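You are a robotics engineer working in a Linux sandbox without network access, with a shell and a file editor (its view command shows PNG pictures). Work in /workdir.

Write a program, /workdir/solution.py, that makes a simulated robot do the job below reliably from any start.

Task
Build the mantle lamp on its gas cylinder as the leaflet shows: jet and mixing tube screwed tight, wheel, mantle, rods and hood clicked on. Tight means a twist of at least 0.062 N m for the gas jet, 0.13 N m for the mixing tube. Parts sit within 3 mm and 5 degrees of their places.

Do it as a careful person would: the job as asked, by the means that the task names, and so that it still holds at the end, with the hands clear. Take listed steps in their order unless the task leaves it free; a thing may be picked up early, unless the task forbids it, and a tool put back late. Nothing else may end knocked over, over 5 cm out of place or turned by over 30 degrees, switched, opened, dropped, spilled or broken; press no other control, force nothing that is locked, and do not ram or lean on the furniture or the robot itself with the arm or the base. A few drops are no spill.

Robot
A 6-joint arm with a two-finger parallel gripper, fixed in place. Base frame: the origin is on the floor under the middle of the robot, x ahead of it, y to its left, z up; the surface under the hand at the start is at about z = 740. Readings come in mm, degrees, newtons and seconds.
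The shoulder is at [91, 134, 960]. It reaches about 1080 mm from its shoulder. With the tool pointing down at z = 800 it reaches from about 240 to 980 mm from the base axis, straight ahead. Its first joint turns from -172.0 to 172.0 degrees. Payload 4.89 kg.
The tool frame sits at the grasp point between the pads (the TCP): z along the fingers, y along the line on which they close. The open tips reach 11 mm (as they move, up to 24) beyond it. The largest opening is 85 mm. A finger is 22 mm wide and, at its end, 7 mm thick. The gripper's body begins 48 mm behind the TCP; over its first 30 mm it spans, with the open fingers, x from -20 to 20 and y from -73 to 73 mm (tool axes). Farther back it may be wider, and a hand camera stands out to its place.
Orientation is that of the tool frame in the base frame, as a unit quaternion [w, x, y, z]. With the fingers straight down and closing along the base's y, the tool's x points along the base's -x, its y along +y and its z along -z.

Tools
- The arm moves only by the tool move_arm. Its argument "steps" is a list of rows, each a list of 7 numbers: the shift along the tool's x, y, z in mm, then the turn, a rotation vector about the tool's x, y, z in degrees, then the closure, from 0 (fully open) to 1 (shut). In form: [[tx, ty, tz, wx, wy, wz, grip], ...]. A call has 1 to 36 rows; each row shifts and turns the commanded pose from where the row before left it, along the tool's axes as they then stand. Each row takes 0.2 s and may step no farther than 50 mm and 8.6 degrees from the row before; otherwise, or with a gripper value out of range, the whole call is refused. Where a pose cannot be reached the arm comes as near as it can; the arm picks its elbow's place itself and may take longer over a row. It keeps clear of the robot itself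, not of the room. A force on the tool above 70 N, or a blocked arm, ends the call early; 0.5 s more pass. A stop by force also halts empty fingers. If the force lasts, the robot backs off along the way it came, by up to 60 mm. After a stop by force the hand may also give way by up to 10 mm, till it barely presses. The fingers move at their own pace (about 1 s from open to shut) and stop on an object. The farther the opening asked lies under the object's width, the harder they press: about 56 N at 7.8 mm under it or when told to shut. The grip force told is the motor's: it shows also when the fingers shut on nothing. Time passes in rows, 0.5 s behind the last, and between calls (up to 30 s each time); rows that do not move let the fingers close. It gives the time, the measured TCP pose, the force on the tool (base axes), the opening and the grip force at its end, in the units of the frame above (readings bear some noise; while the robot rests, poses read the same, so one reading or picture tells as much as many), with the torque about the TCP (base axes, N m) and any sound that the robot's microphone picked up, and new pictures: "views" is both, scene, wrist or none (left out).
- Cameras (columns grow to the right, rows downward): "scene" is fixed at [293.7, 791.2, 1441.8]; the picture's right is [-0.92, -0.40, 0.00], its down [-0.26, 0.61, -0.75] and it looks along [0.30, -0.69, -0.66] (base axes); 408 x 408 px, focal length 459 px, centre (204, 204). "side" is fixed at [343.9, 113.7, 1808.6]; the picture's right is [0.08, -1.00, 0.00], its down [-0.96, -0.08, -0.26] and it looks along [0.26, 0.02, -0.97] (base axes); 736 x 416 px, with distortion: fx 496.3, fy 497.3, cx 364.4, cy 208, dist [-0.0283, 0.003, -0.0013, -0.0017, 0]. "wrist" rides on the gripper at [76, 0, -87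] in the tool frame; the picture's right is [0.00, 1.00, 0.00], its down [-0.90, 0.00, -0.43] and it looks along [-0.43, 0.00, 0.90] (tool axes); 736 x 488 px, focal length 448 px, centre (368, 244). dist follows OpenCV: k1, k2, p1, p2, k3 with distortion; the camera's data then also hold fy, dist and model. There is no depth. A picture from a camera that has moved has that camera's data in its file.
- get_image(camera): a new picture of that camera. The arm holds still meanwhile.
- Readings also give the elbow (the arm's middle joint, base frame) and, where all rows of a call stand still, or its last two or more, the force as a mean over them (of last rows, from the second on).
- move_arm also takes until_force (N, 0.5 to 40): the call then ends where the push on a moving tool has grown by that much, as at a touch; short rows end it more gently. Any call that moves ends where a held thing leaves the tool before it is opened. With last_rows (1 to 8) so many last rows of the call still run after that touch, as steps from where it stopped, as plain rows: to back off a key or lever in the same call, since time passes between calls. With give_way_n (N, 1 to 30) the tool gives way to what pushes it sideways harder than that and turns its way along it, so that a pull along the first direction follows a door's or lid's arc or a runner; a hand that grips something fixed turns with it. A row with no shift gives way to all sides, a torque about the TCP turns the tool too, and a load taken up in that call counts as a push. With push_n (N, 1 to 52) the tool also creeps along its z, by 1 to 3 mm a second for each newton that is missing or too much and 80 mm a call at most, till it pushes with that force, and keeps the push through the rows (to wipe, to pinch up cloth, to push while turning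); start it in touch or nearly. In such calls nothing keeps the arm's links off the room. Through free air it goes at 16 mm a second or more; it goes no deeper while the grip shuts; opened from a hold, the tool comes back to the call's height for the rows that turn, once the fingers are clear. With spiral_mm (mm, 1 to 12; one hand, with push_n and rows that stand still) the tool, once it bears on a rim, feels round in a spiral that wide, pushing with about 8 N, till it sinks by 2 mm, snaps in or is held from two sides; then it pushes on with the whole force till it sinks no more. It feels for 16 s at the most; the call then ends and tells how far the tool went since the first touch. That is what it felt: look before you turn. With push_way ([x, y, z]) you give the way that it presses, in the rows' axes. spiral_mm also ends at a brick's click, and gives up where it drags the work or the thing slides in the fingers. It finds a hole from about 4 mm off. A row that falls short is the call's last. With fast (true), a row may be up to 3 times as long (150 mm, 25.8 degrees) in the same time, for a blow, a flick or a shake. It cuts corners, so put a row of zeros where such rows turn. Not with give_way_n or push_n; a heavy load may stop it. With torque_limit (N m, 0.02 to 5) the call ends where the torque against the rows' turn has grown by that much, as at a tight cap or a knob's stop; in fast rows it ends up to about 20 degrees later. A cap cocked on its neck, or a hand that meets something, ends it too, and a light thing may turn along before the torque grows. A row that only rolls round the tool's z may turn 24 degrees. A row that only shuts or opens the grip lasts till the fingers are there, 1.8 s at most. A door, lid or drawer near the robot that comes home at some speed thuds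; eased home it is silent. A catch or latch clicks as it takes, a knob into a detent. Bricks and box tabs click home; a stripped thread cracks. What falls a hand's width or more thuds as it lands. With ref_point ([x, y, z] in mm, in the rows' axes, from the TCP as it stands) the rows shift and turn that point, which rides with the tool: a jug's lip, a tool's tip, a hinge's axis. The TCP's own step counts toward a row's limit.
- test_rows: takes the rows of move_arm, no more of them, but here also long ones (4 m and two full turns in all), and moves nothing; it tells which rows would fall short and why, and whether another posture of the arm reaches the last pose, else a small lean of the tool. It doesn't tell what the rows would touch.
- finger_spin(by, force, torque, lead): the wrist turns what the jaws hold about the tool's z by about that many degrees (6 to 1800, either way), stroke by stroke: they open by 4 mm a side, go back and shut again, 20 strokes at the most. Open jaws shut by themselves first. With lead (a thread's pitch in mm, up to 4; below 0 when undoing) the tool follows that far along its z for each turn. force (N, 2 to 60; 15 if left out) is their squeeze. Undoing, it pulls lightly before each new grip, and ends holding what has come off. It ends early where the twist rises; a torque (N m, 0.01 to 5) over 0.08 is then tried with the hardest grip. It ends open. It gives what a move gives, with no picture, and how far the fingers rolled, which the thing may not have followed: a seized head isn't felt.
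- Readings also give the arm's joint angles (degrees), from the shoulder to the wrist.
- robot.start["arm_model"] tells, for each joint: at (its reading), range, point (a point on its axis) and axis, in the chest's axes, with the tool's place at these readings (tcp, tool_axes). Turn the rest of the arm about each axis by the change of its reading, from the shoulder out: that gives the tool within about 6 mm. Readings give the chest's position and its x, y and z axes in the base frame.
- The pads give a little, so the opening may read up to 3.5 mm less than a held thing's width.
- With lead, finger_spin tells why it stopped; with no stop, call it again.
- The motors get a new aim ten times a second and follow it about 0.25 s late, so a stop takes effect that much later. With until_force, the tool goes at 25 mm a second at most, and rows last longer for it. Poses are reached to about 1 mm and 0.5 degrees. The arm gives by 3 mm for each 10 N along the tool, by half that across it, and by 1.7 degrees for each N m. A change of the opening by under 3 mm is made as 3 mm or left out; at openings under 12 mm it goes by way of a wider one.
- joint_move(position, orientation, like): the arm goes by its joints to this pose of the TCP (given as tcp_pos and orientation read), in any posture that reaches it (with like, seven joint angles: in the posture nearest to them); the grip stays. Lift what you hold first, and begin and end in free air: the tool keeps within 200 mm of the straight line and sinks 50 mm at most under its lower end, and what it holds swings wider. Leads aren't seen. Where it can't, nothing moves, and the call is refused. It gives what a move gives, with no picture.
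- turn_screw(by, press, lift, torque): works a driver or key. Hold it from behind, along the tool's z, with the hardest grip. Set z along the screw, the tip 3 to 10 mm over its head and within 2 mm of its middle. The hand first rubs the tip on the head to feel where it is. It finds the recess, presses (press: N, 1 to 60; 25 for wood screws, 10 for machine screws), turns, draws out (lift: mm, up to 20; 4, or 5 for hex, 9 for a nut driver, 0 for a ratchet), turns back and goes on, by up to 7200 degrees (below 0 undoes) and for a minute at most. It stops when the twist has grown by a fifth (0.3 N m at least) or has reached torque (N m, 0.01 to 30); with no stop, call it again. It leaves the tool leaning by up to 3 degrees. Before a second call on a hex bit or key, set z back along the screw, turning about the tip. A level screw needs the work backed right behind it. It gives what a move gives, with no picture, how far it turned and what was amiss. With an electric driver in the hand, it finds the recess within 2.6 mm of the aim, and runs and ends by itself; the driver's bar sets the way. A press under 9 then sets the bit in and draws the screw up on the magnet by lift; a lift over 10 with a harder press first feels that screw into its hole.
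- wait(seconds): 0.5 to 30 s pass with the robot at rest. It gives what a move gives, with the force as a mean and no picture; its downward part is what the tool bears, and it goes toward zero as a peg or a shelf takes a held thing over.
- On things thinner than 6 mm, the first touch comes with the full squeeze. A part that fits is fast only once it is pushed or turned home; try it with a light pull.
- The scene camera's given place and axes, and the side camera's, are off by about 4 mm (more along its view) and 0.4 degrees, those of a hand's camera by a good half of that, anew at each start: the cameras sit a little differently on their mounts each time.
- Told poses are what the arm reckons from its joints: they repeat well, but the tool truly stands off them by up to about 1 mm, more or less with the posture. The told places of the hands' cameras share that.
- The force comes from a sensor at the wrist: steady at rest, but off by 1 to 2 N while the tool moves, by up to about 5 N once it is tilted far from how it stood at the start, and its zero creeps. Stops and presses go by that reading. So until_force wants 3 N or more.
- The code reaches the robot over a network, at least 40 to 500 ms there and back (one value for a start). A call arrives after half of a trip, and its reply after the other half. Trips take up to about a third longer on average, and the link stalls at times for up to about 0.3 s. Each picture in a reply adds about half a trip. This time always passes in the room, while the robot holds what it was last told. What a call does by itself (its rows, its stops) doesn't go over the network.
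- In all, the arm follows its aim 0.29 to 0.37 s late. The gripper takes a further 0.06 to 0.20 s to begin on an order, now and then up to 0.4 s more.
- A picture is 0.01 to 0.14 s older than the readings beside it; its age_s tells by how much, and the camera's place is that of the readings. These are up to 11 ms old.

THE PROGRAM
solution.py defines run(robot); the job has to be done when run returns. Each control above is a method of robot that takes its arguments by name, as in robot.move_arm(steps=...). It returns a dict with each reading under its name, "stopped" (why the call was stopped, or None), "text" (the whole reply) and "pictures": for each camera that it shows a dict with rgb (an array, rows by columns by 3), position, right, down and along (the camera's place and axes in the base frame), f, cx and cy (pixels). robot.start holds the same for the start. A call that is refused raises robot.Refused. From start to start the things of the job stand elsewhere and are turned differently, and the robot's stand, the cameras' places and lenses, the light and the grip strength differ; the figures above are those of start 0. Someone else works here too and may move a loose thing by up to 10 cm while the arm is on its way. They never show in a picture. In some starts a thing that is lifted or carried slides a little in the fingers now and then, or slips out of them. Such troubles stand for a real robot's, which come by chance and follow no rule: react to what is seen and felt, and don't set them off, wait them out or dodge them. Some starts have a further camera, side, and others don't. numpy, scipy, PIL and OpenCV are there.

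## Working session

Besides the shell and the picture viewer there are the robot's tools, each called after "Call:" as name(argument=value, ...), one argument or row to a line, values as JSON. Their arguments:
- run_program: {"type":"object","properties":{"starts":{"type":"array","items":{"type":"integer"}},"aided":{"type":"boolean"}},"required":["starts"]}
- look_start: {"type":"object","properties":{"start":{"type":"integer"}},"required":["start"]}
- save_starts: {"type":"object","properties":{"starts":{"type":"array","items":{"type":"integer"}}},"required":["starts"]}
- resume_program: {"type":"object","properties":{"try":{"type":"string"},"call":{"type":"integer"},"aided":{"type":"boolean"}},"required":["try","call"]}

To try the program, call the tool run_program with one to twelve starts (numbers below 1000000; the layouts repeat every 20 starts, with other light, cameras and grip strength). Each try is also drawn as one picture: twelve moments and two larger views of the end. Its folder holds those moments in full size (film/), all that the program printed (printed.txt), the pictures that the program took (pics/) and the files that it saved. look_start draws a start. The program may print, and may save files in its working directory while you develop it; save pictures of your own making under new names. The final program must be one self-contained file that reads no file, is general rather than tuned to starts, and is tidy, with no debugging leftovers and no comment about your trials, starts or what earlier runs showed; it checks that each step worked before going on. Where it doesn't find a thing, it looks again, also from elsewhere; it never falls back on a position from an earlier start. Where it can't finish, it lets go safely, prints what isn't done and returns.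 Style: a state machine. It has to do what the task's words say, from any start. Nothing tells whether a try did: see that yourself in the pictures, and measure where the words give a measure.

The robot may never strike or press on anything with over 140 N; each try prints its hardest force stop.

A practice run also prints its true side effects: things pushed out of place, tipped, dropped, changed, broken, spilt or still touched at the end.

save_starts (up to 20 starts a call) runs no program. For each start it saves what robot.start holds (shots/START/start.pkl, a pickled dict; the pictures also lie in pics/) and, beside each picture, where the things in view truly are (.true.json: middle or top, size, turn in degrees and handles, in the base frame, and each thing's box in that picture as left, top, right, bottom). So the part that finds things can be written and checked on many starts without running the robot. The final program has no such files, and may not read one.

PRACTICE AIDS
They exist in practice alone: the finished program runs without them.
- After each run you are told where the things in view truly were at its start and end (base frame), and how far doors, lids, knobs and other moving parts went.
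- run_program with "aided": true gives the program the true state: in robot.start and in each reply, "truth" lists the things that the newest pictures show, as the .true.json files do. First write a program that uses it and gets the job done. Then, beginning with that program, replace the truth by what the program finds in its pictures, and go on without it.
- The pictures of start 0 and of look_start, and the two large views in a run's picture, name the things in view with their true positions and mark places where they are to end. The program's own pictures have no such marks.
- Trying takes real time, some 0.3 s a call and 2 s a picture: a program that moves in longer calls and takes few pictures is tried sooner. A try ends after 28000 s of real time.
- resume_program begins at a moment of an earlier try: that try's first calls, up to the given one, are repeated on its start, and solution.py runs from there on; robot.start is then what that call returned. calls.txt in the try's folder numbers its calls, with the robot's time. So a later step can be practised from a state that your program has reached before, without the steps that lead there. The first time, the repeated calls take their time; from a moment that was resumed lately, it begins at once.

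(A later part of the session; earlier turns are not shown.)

```bash
cd /workdir; ls; ls src dev runs; wc -l src/*; cat src/m0_head.py src/m1_geom.py src/m2_robot.py
```

```text
dev
pics
runs
shots
solution.py
src
start0
tr.py
view
dev:
build.py
cache
calib.pkl
col.py
collect.py
e1.py
e10.py
e11.py
e12.py
e13.py
e2.py
e3.py
e4.py
e5.py
e6.py
e7.py
e8.py
e9.py
fit0.py
g1.py
g2.py
g3.py
grid.py
h1.py
last.sh
lib0.py
mont.py
off.py
p1.py
p2.py
show.py
survey.pkl
t.txt
trace.py
v1.py
v2.py
v3.py
v4.py
v5.py
v6.py
v7.py
v8.py
v9.py

runs:
002_start0
003_start0
004_start0
005_start0
006_start0
007_start0
008_start0
009_start0
010_start0
011_start0
012_start0
013_start0
014_start0
015_start18
015_start5
015_start6
016_start0
016_start1
016_start10
016_start11
016_start12
016_start2
016_start3
016_start4
016_start5
016_start7
016_start8
016_start9
017_start13
017_start14
017_start15
017_start16
017_start17
017_start19
018_start0
018_start14
018_start3
018_start7
019_start0
020_start14

src:
m0_head.py
m1_geom.py
m2_robot.py
m3_world.py
m4_vision.py
m5_locate.py
m6_plan.py
m7_hand.py
m8_job.py
   24 src/m0_head.py
  215 src/m1_geom.py
  172 src/m2_robot.py
  110 src/m3_world.py
  268 src/m4_vision.py
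  175 src/m5_locate.py
  166 src/m6_plan.py
  175 src/m7_hand.py
  235 src/m8_job.py
 1540 total
"""Builds the mantle lamp on its gas cylinder, in the order of the leaflet.

The wrist camera finds every part by its colour and then fits the part's outline to several
pictures. A model of the hand and of the bench picks grips and paths that touch nothing else.
Parts are set on by feel, and each step is checked before the next one begins.

Lengths are in mm, angles in degrees, forces in N and torques in N m.
"""
import itertools
import math
from collections import Counter, namedtuple
from enum import Enum, auto
from functools import cached_property

import cv2
import numpy as np
from scipy.spatial import ConvexHull
from scipy.spatial.transform import Rotation


class Trouble(Exception):
    """A step did not go as planned; it may be tried again."""


# ---------------------------------------------------------------------------------------------
# Geometry
# ---------------------------------------------------------------------------------------------

X, Y, Z = np.eye(3)
POINTING_DOWN = np.diag([-1.0, 1.0, -1.0])


def vector(*values):
    return np.array(values, float)


def length(v):
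    return float(np.linalg.norm(v))


def unit(v):
    return v / np.linalg.norm(v)


def turn(rotation_vector):
    return cv2.Rodrigues(np.radians(np.asarray(rotation_vector, float)))[0]


def turn_of(matrix):
    return Rotation.from_matrix(matrix).as_rotvec(degrees=True)


def angle(a, b):
    return math.degrees(math.atan2(length(np.cross(a, b)), float(a @ b)))


def swing(a, b):
    """The shortest rotation that takes the direction a to the direction b."""
    normal = np.cross(a, b)
    if length(normal) < 1e-9:
        normal = np.cross(a, X if abs(a[0]) < 0.9 else Y)
    return turn(unit(normal) * angle(a, b))


def heading(degrees):
    return vector(math.cos(math.radians(degrees)), math.sin(math.radians(degrees)), 0)


def bearing(v):
    return math.degrees(math.atan2(v[1], v[0]))


def distance_to_segment(points, a, b):
    share = np.clip((points - a) @ (b - a) / max((b - a) @ (b - a), 1e-9), 0, 1)
    return np.linalg.norm(points - a - share[:, None] * (b - a), axis=1)


def distance_to_box(points, half):
    """Signed distance of points from a box around the origin."""
    beyond = np.abs(points) - half
    return np.linalg.norm(np.maximum(beyond, 0), axis=-1) + np.minimum(beyond.max(axis=-1), 0)


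def distance_to_drum(points, radius, half_height):
    return distance_to_box(np.c_[np.hypot(points[:, 0], points[:, 1]), points[:, 2]], vector(radius, half_height))


class Pose:
    """A place p and an orientation R."""

    def __init__(self, p=(0, 0, 0), R=None):
        self.p = np.array(p, float)
        self.R = np.eye(3) if R is None else R

    def __matmul__(self, other):
        return Pose(self.p + self.R @ other.p, self.R @ other.R)

    @property
    def axis(self):
        return self.R[:, 2]

    def inverse(self):
        return Pose(-self.p @ self.R, self.R.T)

    def shifted(self, by):
        return Pose(self.p + by, self.R)

    def turned(self, rotation, pivot):
        return Pose(pivot + rotation @ (self.p - pivot), rotation @ self.R)

    def outer(self, points):
        return points @ self.R.T + self.p

    def inner(self, points):
        return (points - self.p) @ self.R


def straight(start, goal, step=40.0, twist=8.0):
    """Poses from after start up to goal, no farther apart than step and twist."""
    rotation = turn_of(goal.R @ start.R.T)
    count = max(1, math.ceil(max(length(goal.p - start.p) / step, length(rotation) / twist)))
    return [Pose(start.p + (goal.p - start.p) * k / count, turn(rotation * k / count) @ start.R)
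            for k in range(1, count + 1)]


# ---------------------------------------------------------------------------------------------
# The things of the job. A part's origin is the middle of its lower end as it sits in the lamp.
# ---------------------------------------------------------------------------------------------

Solid = namedtuple("Solid", "corners skin")


def circle(radius, z, sides=48, phase=0.0, at=(0, 0)):
    a = np.radians(phase + np.arange(sides) * 360 / sides)
    return np.c_[at[0] + radius * np.cos(a), at[1] + radius * np.sin(a), np.full(sides, float(z))]


def lathe(*profile, sides=40, phase=0.0, frame=Pose()):
    """A turned body, given by (radius, height) pairs."""
    corners = np.concatenate([circle(r, z, sides, phase) for r, z in profile])
    line = np.array([(0, profile[0][1]), *profile, (0, profile[-1][1])], float)
    spacing = 4.0 + line[:, 0].max() / 16
    skin = [circle(r, z, max(1, math.ceil(2 * math.pi * r / spacing)))
            for a, b in zip(line, line[1:])
            for r, z in np.linspace(a, b, math.ceil(length(b - a) / spacing) + 1)[1:]]
    return Solid(frame.outer(corners), frame.outer(np.concatenate(skin)))


def cuboid(xs, ys, zs, spacing=6.0, frame=Pose()):
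    ticks = [np.linspace(a, b, math.ceil((b - a) / spacing) + 1) for a, b in (xs, ys, zs)]
    grid = np.array(list(itertools.product(*ticks)))
    on_face = ((grid == grid[0]) | (grid == grid[-1])).any(axis=1)
    corners = np.array(list(itertools.product(xs, ys, zs)), float)
    return Solid(frame.outer(corners), frame.outer(grid[on_face]))


class Shape:
    """Solids, whose hulls make up the outline, and marks: closed edges on upper faces."""

    def __init__(self, *solids, marks=()):
        self.solids = [solid.corners for solid in solids]
        self.marks = list(marks)
        self.skin = np.concatenate([solid.skin for solid in solids])
        self.corners = np.concatenate(self.solids)
        self.middle = (self.corners.min(axis=0) + self.corners.max(axis=0)) / 2
        self.half = self.corners.max(axis=0) - self.middle
        self.height = 2 * self.half[2]

    @cached_property
    def faces(self):
        return [np.unique(ConvexHull(solid).equations.round(5), axis=0) for solid in self.solids]

    def hides(self, eye, points):
        """Which of the points lie behind the shape, seen from the eye (all in the shape's frame)."""
        hidden = np.zeros(len(points), bool)
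        for faces in self.faces:
            outside = faces[:, :3] @ eye + faces[:, 3] + 0.35
            rate = (points - eye) @ faces[:, :3].T
            share = -outside / np.where(np.abs(rate) < 1e-9, 1e-9, rate)
            enter = np.where(rate < 0, share, 0).max(axis=1)
            leave = np.where(rate >= 0, share, 1).min(axis=1)
            hidden |= enter < leave
        return hidden


SPINDLE = Pose((0, 0, 110), turn(-90 * Y))
SOCKETS = [51 * heading(45 + 90 * k) for k in range(4)]
BULB = [(13.8 * math.cos(a), 27.7 + 16 * math.sin(a)) for a in np.linspace(-1.2, 1.5, 12)]
TANK = lathe((66, 0), (76, 10), (80, 25), (80, 62), (76, 76), (66, 88), (45, 97), (16, 101))
STEM = lathe((5.7, 126), (5.7, 148.8), (4.5, 150), sides=32)
FLANGE = lathe((22.2, 118), (22.2, 121.6), sides=64)
BOSS = lathe((13.5, 121.6), (13.5, 126), sides=4, phase=45)
SHAFT = lathe((6.26, 0), (6.26, 70.1), sides=32, frame=SPINDLE)
PIN = lathe((3.5, 68), (3.5, 79.3), (2.5, 82.1), sides=32, frame=SPINDLE)

SHAPES = {
    "cylinder": Shape(TANK, STEM, FLANGE, BOSS, SHAFT, PIN),
    "valve": Shape(STEM, FLANGE, BOSS, SHAFT, PIN),
    "wheel": Shape(lathe((13, 0), (15.5, 2.5), (15.5, 19.7), (13, 22.2), sides=8, phase=22.5)),
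    "dish": Shape(lathe((60.1, 0), (60.1, 13.2), (58, 4.3), (39, 4.3), (37.5, 13.1), (36, 4.3), sides=96),
                  marks=[circle(14.5, 7.2, 4, 45)]
                  + [circle(5.8, 14, 24, at=socket) for socket in SOCKETS]
                  + [circle(2.7, 4.3, 20, at=27 * heading(22.5 + 45 * k)) for k in range(8)]),
    "ring": Shape(lathe((15.9, 0), (15.9, 9.8)), marks=[circle(6.3, 9.8, 32)]),
    "jet": Shape(lathe((1.9, 0), (2.8, 0.9), (2.8, 7.8), sides=20),
                 lathe((5.85, 7.8), (5.85, 16.7), (3.4, 19.5), sides=6)),
    "tube": Shape(lathe((12.85, 0), (12.85, 13.2)), lathe((8.95, 12), (8.95, 42.5), (7.9, 43.8))),
    "sleeve": Shape(lathe((12.3, 0), (12.3, 12.6)), marks=[circle(10, 12.6)]),
    "mantle": Shape(lathe((12.45, 0), (12.45, 13.2)), lathe(*BULB, sides=32)),
    "rod": Shape(lathe((2.6, 0), (3.45, 1), (3.45, 95), (2.6, 96), sides=20)),
    "glass": Shape(lathe((42, 0), (42, 96), sides=72), marks=[circle(42, 96, 72), circle(39, 96, 72)]),
    "hood": Shape(lathe((62.2, 9.5), (40, 18.5), (12, 24), sides=96),
                  lathe((9.8, 23), (9.8, 38.5), (8.4, 40), sides=32),
                  lathe((38, 0), (38, 10))),
    "board": Shape(cuboid((-170, 170), (-380, 380), (-11, 0), 400)),
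    "mat": Shape(cuboid((-167.4, 167.4), (-377.4, 377.4), (-0.2, 0), 400)),
    "rack": Shape(cuboid((-15, 15), (-78, 78), (0, 26))),
    "block": Shape(cuboid((-15, 15), (-15, 15), (0, 8))),
    "leaflet": Shape(cuboid((0, 2), (-210, 210), (0, 300), 15, Pose(R=turn(28 * Y)))),
}


class Thing:
    """A shape at a pose."""

    def __init__(self, shape, pose):
        self.shape, self.pose = shape, pose
        self.middle = pose.outer(shape.middle)
        self.radius = length(shape.half)

    @cached_property
    def skin(self):
        return self.pose.outer(self.shape.skin)


def kind_of(name):
    return name.split()[0]


# ---------------------------------------------------------------------------------------------
# The robot
# ---------------------------------------------------------------------------------------------

FULL_OPENING = 85.0
PAD_HALF = 11.0
HOUSING_RADIUS = 42.0
LINK_RADIUS = 62.0
ROLL_LIMIT = 168.0
MIRROR = vector(1, -1, 1)

Posture = namedtuple("Posture", "roll links")


def tip_reach(opening):
    """How far the finger tips stand beyond the TCP."""
    return math.sqrt(57.15 ** 2 - (opening / 2 - 5.5) ** 2) - 32.8


def span(xs, ys, zs):
    bounds = np.array([xs, ys, zs], float)
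    return Pose(bounds.mean(axis=1)), np.abs(bounds[:, 1] - bounds[:, 0]) / 2


def finger_boxes(opening):
    """Boxes (pose, half size) in the tool frame around the finger on the +y side, its tip first."""
    tip, pad = tip_reach(opening), opening / 2
    layers = [(PAD_HALF, pad, pad + 7.5, tip, tip - 15),
              (PAD_HALF + 1, pad, pad + 15, tip - 15, tip - 37),
              (20, pad, pad + 24, tip - 37, tip - 46),
              (20, pad / 2, min(pad + 40, 74), tip - 46, -52)]
    return [span((-x, x), (inner, outer), (z0, z1)) for x, inner, outer, z0, z1 in layers]


def hand_boxes(opening):
    """A finger, the linkage, the camera's bracket and the camera. The hand is alike on both sides."""
    wide = 66 + 9 * opening / FULL_OPENING
    return finger_boxes(opening) + [
        span((-21, 21), (-wide, wide), (-105, -48)),
        span((-60, 70), (-22, 22), (-130, -82)),
        (Pose((82, 0, -103), turn(-25.4 * Y)), vector(17, 19, 19))]


class Kinematics:
    """The arm's build: three parallel joints in a plane, then two joints at the wrist."""

    def __init__(self, start):
        model = start["arm_model"]
        points = np.array(model["point"], float)
        normal = np.array(model["axis"][1], float)
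        tcp, along = np.array(model["tcp"], float), np.array(model["axis"][6], float)
        wrist = tcp + along * ((points[5] - tcp) @ along)

        def in_plane(v):
            return length(v - normal * (v @ normal))

        self.base = points[0] + start["chest position"]
        self.tool = length(wrist - tcp)
        self.offset = float((wrist - points[0]) @ normal)
        self.neck = length(wrist - points[5])
        self.crank = length(points[5] - points[4])
        self.upper = in_plane(points[3] - points[1])
        self.fore = in_plane(points[4] - points[3])

    def _wrist(self, p, along):
        wrist = p - self.tool * along
        out = wrist - self.base
        lean = math.degrees(math.asin(min(1.0, self.offset / length(out[:2]))))
        normal = heading(bearing(out) - lean + 90)
        return wrist, normal, unit(np.cross(along, normal))

    def posture(self, tool):
        """The last joint's angle and the links near the hand, or None where out of reach."""
        wrist, normal, neck = self._wrist(tool.p, tool.axis)
        knuckle = wrist - self.neck * neck
        joint = knuckle - self.crank * normal
        reach = knuckle - self.offset * normal - self.base
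        far = length(reach)
        roll = math.degrees(math.atan2(-tool.R[:, 0] @ np.cross(tool.axis, neck), -tool.R[:, 0] @ neck))
        if (not 210 < far < self.upper + self.fore - 18 or length(reach[:2]) < 160
                or abs(roll) > ROLL_LIMIT or abs(tool.axis @ normal) > 0.92):
            return None
        share = (far ** 2 + self.upper ** 2 - self.fore ** 2) / (2 * far)
        elbow = self.base + (share * reach + math.sqrt(self.upper ** 2 - share ** 2) * np.cross(reach, normal)) / far
        return Posture(roll, [(wrist + 50 * tool.axis, wrist), (wrist + 10 * neck, knuckle - 10 * neck),
                              (knuckle, joint - 10 * normal), (joint, elbow)])

    def glide(self, start, goal):
        """Poses from after start up to goal that turn the last joint evenly, or None."""
        ends = self.posture(start), self.posture(goal)
        if None in ends:
            return straight(start, goal) if ends[1] else None
        lean = turn_of(swing(start.axis, goal.axis))
        count = len(straight(start, goal))
        while True:
            poses = [start]
            for share in np.arange(1, count + 1) / count:
                p = start.p + share * (goal.p - start.p)
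                along = turn(lean * share) @ start.axis
                roll = ends[0].roll + share * (ends[1].roll - ends[0].roll)
                x = -turn(roll * along) @ self._wrist(p, along)[2]
                poses.append(Pose(p, np.c_[x, np.cross(along, x), along]))
            worst = max(length(turn_of(b.R @ a.R.T)) for a, b in zip(poses, poses[1:]))
            if worst <= 8.3:
                return poses[1:]
            count = math.ceil(count * worst / 8.0)


class Arm:
    """Moves the tool to poses in the base frame and keeps the newest readings."""

    def __init__(self, robot):
        self.robot = robot
        self.kinematics = Kinematics(robot.start)
        self.sounds = []
        self.note(robot.start)
        self.resume()

    def resume(self):
        """Takes the pose and the opening as they are for the ones commanded."""
        self.aim = self.pose
        self.closure = float(np.clip(1 - self.opening / FULL_OPENING, 0, 1))

    def has_heard(self, *words):
        return any(word in sound for word in words for sound in self.sounds)

    def note(self, reply):
        w, x, y, z = reply["orientation"]
        self.reply = reply
        self.pose = Pose(reply["tcp_pos"], Rotation.from_quat([x, y, z, w]).as_matrix())
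        self.force = np.array(reply["wrist_force"], float)
        self.moment = np.array(reply["moment"], float)
        self.opening = float(reply["gripper_width"])
        if reply.get("heard"):
            self.sounds.append(str(reply["heard"]))

    def follow(self, poses, opening=None, views="none", **options):
        """Runs through the poses, a row each. Tells whether it got to the last of them."""
        if opening is not None:
            self.closure = float(np.clip(1 - opening / FULL_OPENING, 0, 1))
        rows = []
        for pose in poses:
            step = self.aim.inverse() @ pose
            rows.append([*step.p.tolist(), *turn_of(step.R).tolist(), self.closure])
            self.aim = pose
        for first in range(0, len(rows), 36):
            last = first + 36 >= len(rows)
            self.note(self.robot.move_arm(steps=rows[first:first + 36], views=views if last else "none", **options))
            if self.reply["stopped"] or "out of reach" in self.reply["text"]:
                self.aim = self.pose
                return False
        return True

    def move(self, goal, step=40.0, **options):
        return self.follow(straight(self.aim, goal, step), **options)

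    def shift(self, by, step=40.0, **options):
        return self.move(self.aim.shifted(by), step, **options)

    def settle(self, goal, within=0.35):
        """In free air: corrects the pose until it reads as the goal."""
        for _ in range(3):
            miss, twist = goal.p - self.pose.p, turn_of(goal.R @ self.pose.R.T)
            if length(miss) < within and length(twist) < within:
                break
            self.move(Pose(self.aim.p + 0.85 * miss, turn(0.85 * twist) @ self.aim.R))
        self.aim = Pose(self.aim.p, self.pose.R)

    def grip(self, opening):
        self.follow([self.aim], opening)
```

```bash
cd /workdir; cat src/m3_world.py src/m4_vision.py
```

```text
# ---------------------------------------------------------------------------------------------
# The bench as the robot knows it
# ---------------------------------------------------------------------------------------------

BOARD = SHAPES["board"]
FAR = 500.0
BOX_CORNERS = np.array(list(itertools.product((-1, 1), repeat=3)))
BOX_EDGES = np.array([s for s in itertools.product(np.linspace(-1, 1, 13), repeat=3) if sorted(np.abs(s))[1] == 1])

Gaps = namedtuple("Gaps", "tips rest")


class Bench:
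    """Where things stand, and how near the hand and the arm come to them."""

    def __init__(self, kinematics):
        self.kinematics = kinematics
        self.things = {}
        self.board = None

    @property
    def lamp(self):
        return self.things["cylinder"].pose

    def board_distance(self, points):
        return distance_to_box(self.board.inner(points) - BOARD.middle, BOARD.half)

    def edge_distance(self, point):
        """How far a point lies inside the board's edge, seen from above."""
        return -float(distance_to_box(self.board.inner(point)[:2], BOARD.half[:2]))

    def ground(self, point):
        return self.board.p[2] - (0 if self.edge_distance(point) > 0 else BOARD.height)

    def put(self, name, pose):
        self.things[name] = Thing(SHAPES[kind_of(name)], pose)

    def screens(self, name):
        """What may hide a part of the thing."""
        others = [thing for other, thing in self.things.items() if other not in (name, "glass")]
        return others + [Thing(BOARD, self.board.shifted(-Z))]

    def cloud(self, without=()):
        clouds = [thing.skin for name, thing in self.things.items() if name not in without]
        return np.concatenate(clouds or [np.zeros((1, 3))])

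    def ground_gap(self, tool, opening, load=None):
        """The least distance of the hand and its load from the board and the table."""
        if not self.board:
            return math.inf
        boxes = hand_boxes(opening)
        points = np.concatenate([pose.outer((BOX_CORNERS if k else BOX_EDGES) * half) for k, (pose, half) in enumerate(boxes)])
        points = tool.outer(np.concatenate([points, points * MIRROR] + ([load.skin[::3]] if load else [])))
        table = self.board.p[2] - BOARD.height
        return min(self.board_distance(points).min(), points[:, 2].min() - table)

    def gaps(self, tool, opening, cloud, load=None):
        """The least distances from the cloud: of the finger tips, and of the other moving parts."""
        posture = self.kinematics.posture(tool)
        if posture is None:
            return Gaps(-FAR, -FAR)
        near = tool.inner(cloud)
        near = near[((near + 45 * Z) ** 2).sum(axis=1) < 175 ** 2]
        folded = np.where(near[:, 1:2] < 0, near * MIRROR, near)
        gaps = [distance_to_box(pose.inner(folded), half) for pose, half in hand_boxes(opening)]
        gaps.append(distance_to_drum(near + 140 * Z, HOUSING_RADIUS, 60))
        if load:
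            radius, _, half = load.shape.half
            gaps.append(distance_to_drum(load.pose.inner(near) - half * Z, radius, half))
        for a, b in posture.links:
            high = cloud[cloud[:, 2] > min(a[2], b[2]) - LINK_RADIUS - 30]
            gaps.append(distance_to_segment(high, a, b) - LINK_RADIUS)
        gaps = [gap.min(initial=FAR) for gap in gaps]
        return Gaps(min(gaps[:2]), min(gaps[2:]))

    def lifted(self, pose, height):
        """The pose raised to a height, and drawn toward the arm's base as far as its reach needs."""
        raised = pose.shifted(Z * max(0, height - pose.p[2]))
        inward = -heading(bearing(pose.p))
        return next(filter(self.kinematics.posture, (raised.shifted(by * inward) for by in range(0, 200, 10))), raised)

    def route(self, start, goal, opening, load=None, headroom=20):
        """Poses that lead from start to goal clear of everything, by the lowest way; or None."""
        cloud = self.cloud()
        floor = self.lamp.p[2] if self.things else min(start.p[2], goal.p[2])
        margins = [min(8, min(self.gaps(pose, opening, cloud, load)) - 2) for pose in (start, goal)]

        def is_clear(poses, margin):
            fine = [pose for a, b in zip(poses, poses[1:]) for pose in straight(a, b, 15)]
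            return all(min(self.gaps(pose, opening, cloud, load)) >= margin for pose in fine)

        for margin, height in itertools.product((18, 8), floor + np.arange(60, 460, 20)):
            first, last = self.lifted(start, height), self.lifted(goal, height)
            across = self.kinematics.glide(first, last)
            if across is None or min(self.ground_gap(pose, opening, load) for pose in [first] + across) < headroom:
                continue
            if is_clear([first, first] + across, margin) and is_clear([start, first], margins[0]) \
                    and is_clear([last, goal], margins[1]):
                rise = straight(start, first) + [first] if first.p[2] > start.p[2] else []
                sink = [last] + straight(last, goal) if last.p[2] > goal.p[2] else []
                return rise + across + sink
        return None

    def is_in_sight(self, eye, name, point):
        """Whether nothing else stands between the eye and a thing at that point."""
        room = min(length(SHAPES[kind_of(name)].half[:2]), 14) + 3
        near_end = point + unit(eye - point) * 2 * room
        return distance_to_segment(self.cloud(without=(name,)), near_end, eye).min() > room


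# ---------------------------------------------------------------------------------------------
# Seeing: colours, spotting things, fitting their outlines
# ---------------------------------------------------------------------------------------------

GREY_FROM_MAT = (0.22, 0.10)  # log(red / green) and log(blue / green) of grey, beside the green mat


def ramp(x, low, high):
    return np.clip((x - low) / (high - low), 0, 1)


def band(x, a, b, c, d):
    return np.minimum(ramp(x, a, b), ramp(x, d, c))


COLOURS = {
    "green": lambda c: band(c.hue, -195, -180, -135, -120) * ramp(c.vivid, 0.1, 0.16),
    "blue": lambda c: band(c.hue, -270, -255, -210, -195) * ramp(c.vivid, 0.06, 0.2),
    "red": lambda c: band(c.hue, -22, -15, 8, 20) * ramp(c.vivid, 0.55, 0.8),
    "salmon": lambda c: band(c.hue, -41, -33, -9, 0) * band(c.vivid, 0.15, 0.28, 0.75, 0.95),
    "wood": lambda c: band(c.hue, -75, -66, -38, -30) * ramp(c.vivid, 0.1, 0.2),
    "brass": lambda c: band(c.hue, -135, -115, -68, -59) * ramp(c.vivid, 0.28, 0.48),
    "grey": lambda c: ramp(c.vivid, 0.19, 0.12) * ramp(c.light, -1.1, -0.7),
    "white": lambda c: ramp(c.vivid, 0.19, 0.12) * ramp(c.relief, -0.25, 0.05) * ramp(c.light, -0.7, -0.3),
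    "paper": lambda c: ramp(c.vivid, 0.19, 0.12) * ramp(c.light, 0.0, 0.2),
    "black": lambda c: ramp(c.relief, -0.2, -0.65) * ramp(c.vivid, 0.5, 0.35),
    "clear": lambda c: ramp(c.ridge, 0.01, 0.06),
}

Tones = namedtuple("Tones", "hue vivid light relief ridge")

# How a thing shows from above: its colour at a level over the mat, in a ring inside its outline
# and not in a ring outside; the least score for that; and the tilts of its axis at which it rests.
Look = namedtuple("Look", "colour level inside outside least rests")
LOOKS = {
    "cylinder": Look("blue", 60, (40, 70), (100, 115), 0.55, (0,)),
    "hood": Look("blue", 12, (20, 54), (70, 80), 0.7, (0,)),
    "dish": Look("grey", 8, (18, 55), (66, 74), 0.6, (0,)),
    "block": Look("wood", 8, (5, 13), (24, 29), 0.8, (0,)),
    "wheel": Look("red", 16, (0, 11), (24, 32), 0.5, (90, 0)),
    "ring": Look("salmon", 8, (8, 13), (20, 26), 0.5, (0, 90)),
    "tube": Look("brass", 14, (0, 12), (29, 37), 0.55, (98.3, 0, 180)),
    "jet": Look("brass", 2, (0, 5), (14, 22), 0.5, (90,)),
    "mantle": Look("white", 12, (0, 13), (27, 35), 0.6, (86.7, 0)),
    "sleeve": Look("black", 6, (0, 12), (19, 26), 0.45, (0, 90)),
    "glass": Look("clear", 96, (40, 41), (45, 49), 0.25, (0,)),
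}


class Picture:
    """A wrist picture, with the tool's pose and the opening at that moment."""

    def __init__(self, data, tool, opening, mount, mat_colour=None):
        self.axes = np.c_[data["right"], data["down"], data["along"]]
        self.focal = float(data["f"])
        self.centre = vector(data["cx"], data["cy"]) - 0.5
        self.tool, self.opening, self.mount = tool, opening, mount
        self.rgb = cv2.GaussianBlur(np.asarray(data["rgb"], np.float32), (0, 0), 0.6)
        self.size = self.rgb.shape[1::-1]
        self.colours = {}
        coarse = np.log(cv2.resize(self.rgb, None, fx=0.25, fy=0.25, interpolation=cv2.INTER_AREA) + 4)
        mat = (coarse[..., 1] - coarse[..., ::2].max(axis=2) > 0.06) & (coarse[..., 1] > 4)
        self.mat_colour = np.median(coarse[mat], axis=0) if mat.mean() > 0.02 else mat_colour

    @property
    def eye(self):
        return Pose(self.tool.p, self.axes) @ self.mount

    def pixels(self, points):
        local = self.eye.inner(points)
        return local[..., :2] / np.maximum(local[..., 2:], 5) * self.focal + self.centre

    def ray(self, pixel):
        return self.eye.R @ unit(np.r_[(pixel - self.centre) / self.focal, 1])

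    def point_at(self, pixel, height):
        ray = self.ray(pixel)
        return self.eye.p + ray * (height - self.eye.p[2]) / ray[2]

    def paint(self, canvas, solids, value, corner=(0, 0)):
        """Fills the outlines of convex solids."""
        for solid in solids:
            hull = cv2.convexHull(np.clip(self.pixels(solid) - corner, -9000, 9000).astype(np.float32))
            cv2.fillConvexPoly(canvas, np.round(hull * 8).astype(np.int32), value, shift=3)
        return canvas

    @cached_property
    def free(self):
        """1 where neither the fingers nor the picture's border are."""
        fingers = [self.tool.outer(side * pose.outer(BOX_CORNERS * (half + 0.7)))
                   for pose, half in finger_boxes(self.opening) for side in (1, MIRROR)]
        mask = np.zeros(self.size[::-1], np.uint8)
        mask[3:-3, 3:-3] = 1
        return self.paint(mask, fingers, 0)

    def is_free(self, pixels):
        column, row = np.clip(np.round(pixels).astype(int), 0, np.array(self.size) - 1).T
        return self.free[row, column] > 0

    @cached_property
    def tones(self):
        """Hue, vividness and lightness beside the mat's; lightness beside the surroundings; pale lines."""
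        if self.mat_colour is None:
            raise Trouble("the mat is not in view")
        red, green, blue = cv2.split(np.log(self.rgb + 4) - self.mat_colour.astype(np.float32))
        u, v = (cv2.GaussianBlur(x - green - grey, (0, 0), 0.7) for x, grey in zip((red, blue), GREY_FROM_MAT))
        light, vivid = (red + green + blue) / 3, np.hypot(u, v)
        small = cv2.resize(np.clip(light * 60 + 128, 0, 255).astype(np.uint8), None, fx=0.5, fy=0.5)
        surroundings = (cv2.resize(cv2.medianBlur(small, 61), self.size).astype(np.float32) - 128) / 60
        pale = cv2.GaussianBlur(0.3 * light - vivid, (0, 0), 0.6)
        ridge = cv2.morphologyEx(pale, cv2.MORPH_TOPHAT, cv2.getStructuringElement(cv2.MORPH_ELLIPSE, (15, 15)))
        return Tones((np.degrees(np.arctan2(v, u)) + 270) % 360 - 270, vivid, light, light - surroundings, ridge)

    def colour(self, name):
        """From 0 to 1, how much each pixel has that colour."""
        if name not in self.colours:
            self.colours[name] = COLOURS[name](self.tones).astype(np.float32)
        return self.colours[name]

    def from_above(self, image, corner, cells, cell):
        """The image laid onto the level plane that begins at the corner, as rows along y."""
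        local = np.c_[self.eye.R[0] * cell, self.eye.R[1] * cell, self.eye.inner(corner)]
        lens = np.array([[self.focal, 0, self.centre[0]], [0, self.focal, self.centre[1]], [0, 0, 1]])
        return cv2.warpPerspective(image, lens @ local, cells, flags=cv2.INTER_LINEAR | cv2.WARP_INVERSE_MAP)


def annulus(radii, cell):
    count = math.ceil(radii[1] / cell)
    radius = np.hypot(*np.mgrid[-count:count + 1, -count:count + 1]) * cell
    weights = band(radius, radii[0] - cell, radii[0], radii[1], radii[1] + cell).astype(np.float32)
    return weights / weights.sum()


def spot(picture, kind, level, around, reach, known=()):
    """Where a thing of that kind shows best within reach of a point: (score, point).

    The score tells how much more of its colour lies inside its outline than just outside.
    The known things are left out of the picture.
    """
    look = LOOKS[kind]
    cell = 2.5 if look.inside[1] > 50 else 1.25
    margin = np.asarray(reach, float) * (1, 1) + look.outside[1]
    corner, cells = np.r_[around[:2] - margin, level + look.level], tuple(int(n) for n in 2 * margin / cell)
    free = picture.free.astype(np.float32)
    for thing in known:
        picture.paint(free, [thing.pose.outer(s + 2 * np.sign(s - s.mean(axis=0))) for s in thing.shape.solids], 0)
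    seen = picture.from_above(free, corner, cells, cell)
    colour = picture.from_above(picture.colour(look.colour) * free, corner, cells, cell)
    (inner, inner_seen), (outer, outer_seen) = (
        [cv2.filter2D(image, -1, annulus(radii, cell), borderType=cv2.BORDER_CONSTANT) for image in (colour, seen)]
        for radii in (look.inside, look.outside))
    score = (inner / np.maximum(inner_seen, 0.1) - outer / np.maximum(outer_seen, 0.1))
    score *= ramp(inner_seen, 0.4, 0.9) * ramp(outer_seen, 0.25, 0.6)
    border = int(look.outside[1] / cell)
    score = cv2.GaussianBlur(score, (0, 0), 1)[border:-border, border:-border]
    row, column = np.unravel_index(score.argmax(), score.shape)
    _, labels = cv2.connectedComponents((score >= score.max() - 0.1 * abs(score.max())).astype(np.uint8))
    row, column = np.argwhere(labels == labels[row, column]).mean(axis=0)
    return float(score.max()), corner + cell * vector(column + border, row + border, 0)


def outline(picture, shape, pose, screens=(), marks=True):
    """The visible points of a shape's outline and marks, and their normals in the picture."""
    eye = picture.eye.p
    points, normals, own = [], [], []
    for index, loop in enumerate(shape.solids + shape.marks * marks):
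        loop = pose.outer(loop)
        pixels = picture.pixels(loop).astype(np.float32)
        order = cv2.convexHull(pixels, returnPoints=False)[:, 0]
        loop, pixels = loop[order], pixels[order]
        sides = np.roll(pixels, -1, axis=0) - pixels
        sizes = np.maximum(np.linalg.norm(sides, axis=1), 1e-6)
        ends = np.cumsum(sizes)
        along = np.arange(0.5, ends[-1], max(2.0, ends[-1] / 220))
        side = np.searchsorted(ends, along)
        share = 1 - (ends[side] - along) / sizes[side]
        points.append(loop[side] + share[:, None] * (np.roll(loop, -1, axis=0) - loop)[side])
        normals.append(np.c_[sides[side, 1], -sides[side, 0]] / sizes[side, None])
        own.append(np.full(len(side), index < len(shape.solids)))
    points, normals, own = map(np.concatenate, (points, normals, own))
    visible = picture.is_free(picture.pixels(points))
    if len(shape.solids) > 1:
        visible[visible & own] = ~shape.hides(pose.inner(eye), pose.inner(points[visible & own]))
    for other in screens:
        if distance_to_segment(other.middle[None], eye, points.mean(axis=0))[0] < other.radius + length(shape.half):
            visible[visible] = ~other.shape.hides(other.pose.inner(eye), other.pose.inner(points[visible]))
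    return points[visible], normals[visible]


def nearest_edges(picture, pixels, normals, reach):
    """How far along each normal the clearest near edge lies, and how clearly."""
    steps = np.arange(-reach - 1, reach + 1.01, 0.5)
    across = np.c_[-normals[:, 1], normals[:, 0]]
    profile = 0
    for side in (-1, 0, 1):
        at = ((pixels + side * across)[:, None] + normals[:, None] * steps[:, None]).astype(np.float32)
        profile = profile + cv2.remap(picture.rgb, at[..., 0], at[..., 1], cv2.INTER_CUBIC) / 3
    change = profile[:, 2:] - profile[:, :-2]
    grey = change.mean(axis=2)
    strength = np.sqrt(4 * ((change - grey[..., None]) ** 2).sum(axis=2) + 0.7 * grey ** 2)
    steps = steps[1:-1]
    peak = (strength[:, 1:-1] >= strength[:, :-2]) & (strength[:, 1:-1] >= strength[:, 2:])
    merit = (strength * np.exp(-0.5 * (steps / (1.2 * reach)) ** 2))[:, 1:-1] * peak
    best, rows = merit.argmax(axis=1) + 1, np.arange(len(pixels))
    before, top, after = (strength[rows, best + k] for k in (-1, 0, 1))
    offsets = steps[best] + 0.25 * (before - after) / np.minimum(before - 2 * top + after, -1e-6)
    return np.clip(offsets, -reach, reach), ramp(top, 2, 12) * peak.any(axis=1)


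def colour_borders(image, pixels, normals, reach):
    """How far along each normal a colour ends, and how clearly."""
    steps = np.arange(-reach - 3, reach + 3.01)
    at = (pixels[:, None] + normals[:, None] * steps[:, None]).astype(np.float32)
    total = np.cumsum(cv2.remap(image, at[..., 0], at[..., 1], cv2.INTER_LINEAR) - 0.5, axis=1)
    best, rows = total[:, 3:-3].argmax(axis=1) + 3, np.arange(len(pixels))
    drop = (2 * total[rows, best] - total[rows, best - 3] - total[rows, best + 3]) / 3
    return steps[best] + 0.5, ramp(drop, 0.1, 0.6)


Fit = namedtuple("Fit", "pose score spread")


def fit(pictures, shape, start, slack, screens=(), reaches=(7, 5, 3, 2, 2), colour=None, axes=np.eye(3), calibrate=False):
    """Moves a shape until its outline lies on the edges in the pictures, or on a colour's border.

    slack tells how far it may shift along and turn about the axes. With calibrate, the
    camera's mount is corrected too. The score is the share of the outline that found an edge,
    the spread how well the shape's place is determined.
    """
    pose, moved = start, np.zeros(12)
    stiffness = 1 / np.r_[slack, [6, 6, 6, 1, 1, 1] if calibrate else [1e-6] * 6] ** 2
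    score, spread = 0.0, math.inf
    for reach in reaches:
        pivot = pose.outer(shape.middle)
        slopes, offsets, clarities = [], [], []
        for picture in pictures:
            points, normals = outline(picture, shape, pose, screens, marks=not colour)
            if len(points) < 5:
                continue
            if colour:
                offset, clarity = colour_borders(picture.colour(colour), picture.pixels(points), normals, reach)
            else:
                offset, clarity = nearest_edges(picture, picture.pixels(points), normals, reach)
            local = picture.eye.inner(points)
            pull = np.c_[normals, -(normals * local[:, :2]).sum(axis=1) / local[:, 2]] * picture.focal / local[:, 2:]
            outer = pull @ picture.eye.R.T
            slopes.append(np.c_[outer @ axes, np.radians(np.cross(points - pivot, outer)) @ axes,
                                -pull, np.radians(np.cross(pull, local))])
            offsets.append(offset)
            clarities.append(clarity)
        if not slopes:
            return Fit(start, 0.0, math.inf)
        slope, offset, trust = map(np.concatenate, (slopes, offsets, clarities))
        step = np.zeros(12)
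        for scale in (reach, reach / 2, reach / 4, reach / 4):
            weights = trust / (1 + ((offset - slope @ step) / scale) ** 2)
            normal = slope.T @ (slope * weights[:, None]) + np.diag(stiffness)
            step = np.linalg.solve(normal, slope.T @ (weights * offset) - stiffness * moved)
        moved += step
        pose = pose.turned(turn(axes @ step[3:6]), pivot).shifted(axes @ step[:3])
        score = float(np.mean(np.sqrt(trust) * ramp(np.abs(offset - slope @ step), 3.5 if colour else 1.4, 0.5)))
        spread = math.sqrt(np.trace(np.linalg.inv(normal)[:3, :3]))
        if calibrate:
            mount = pictures[0].mount
            mount.p, mount.R = mount.p + mount.R @ step[6:9], mount.R @ turn(step[9:])
    return Fit(pose, score, spread)
```

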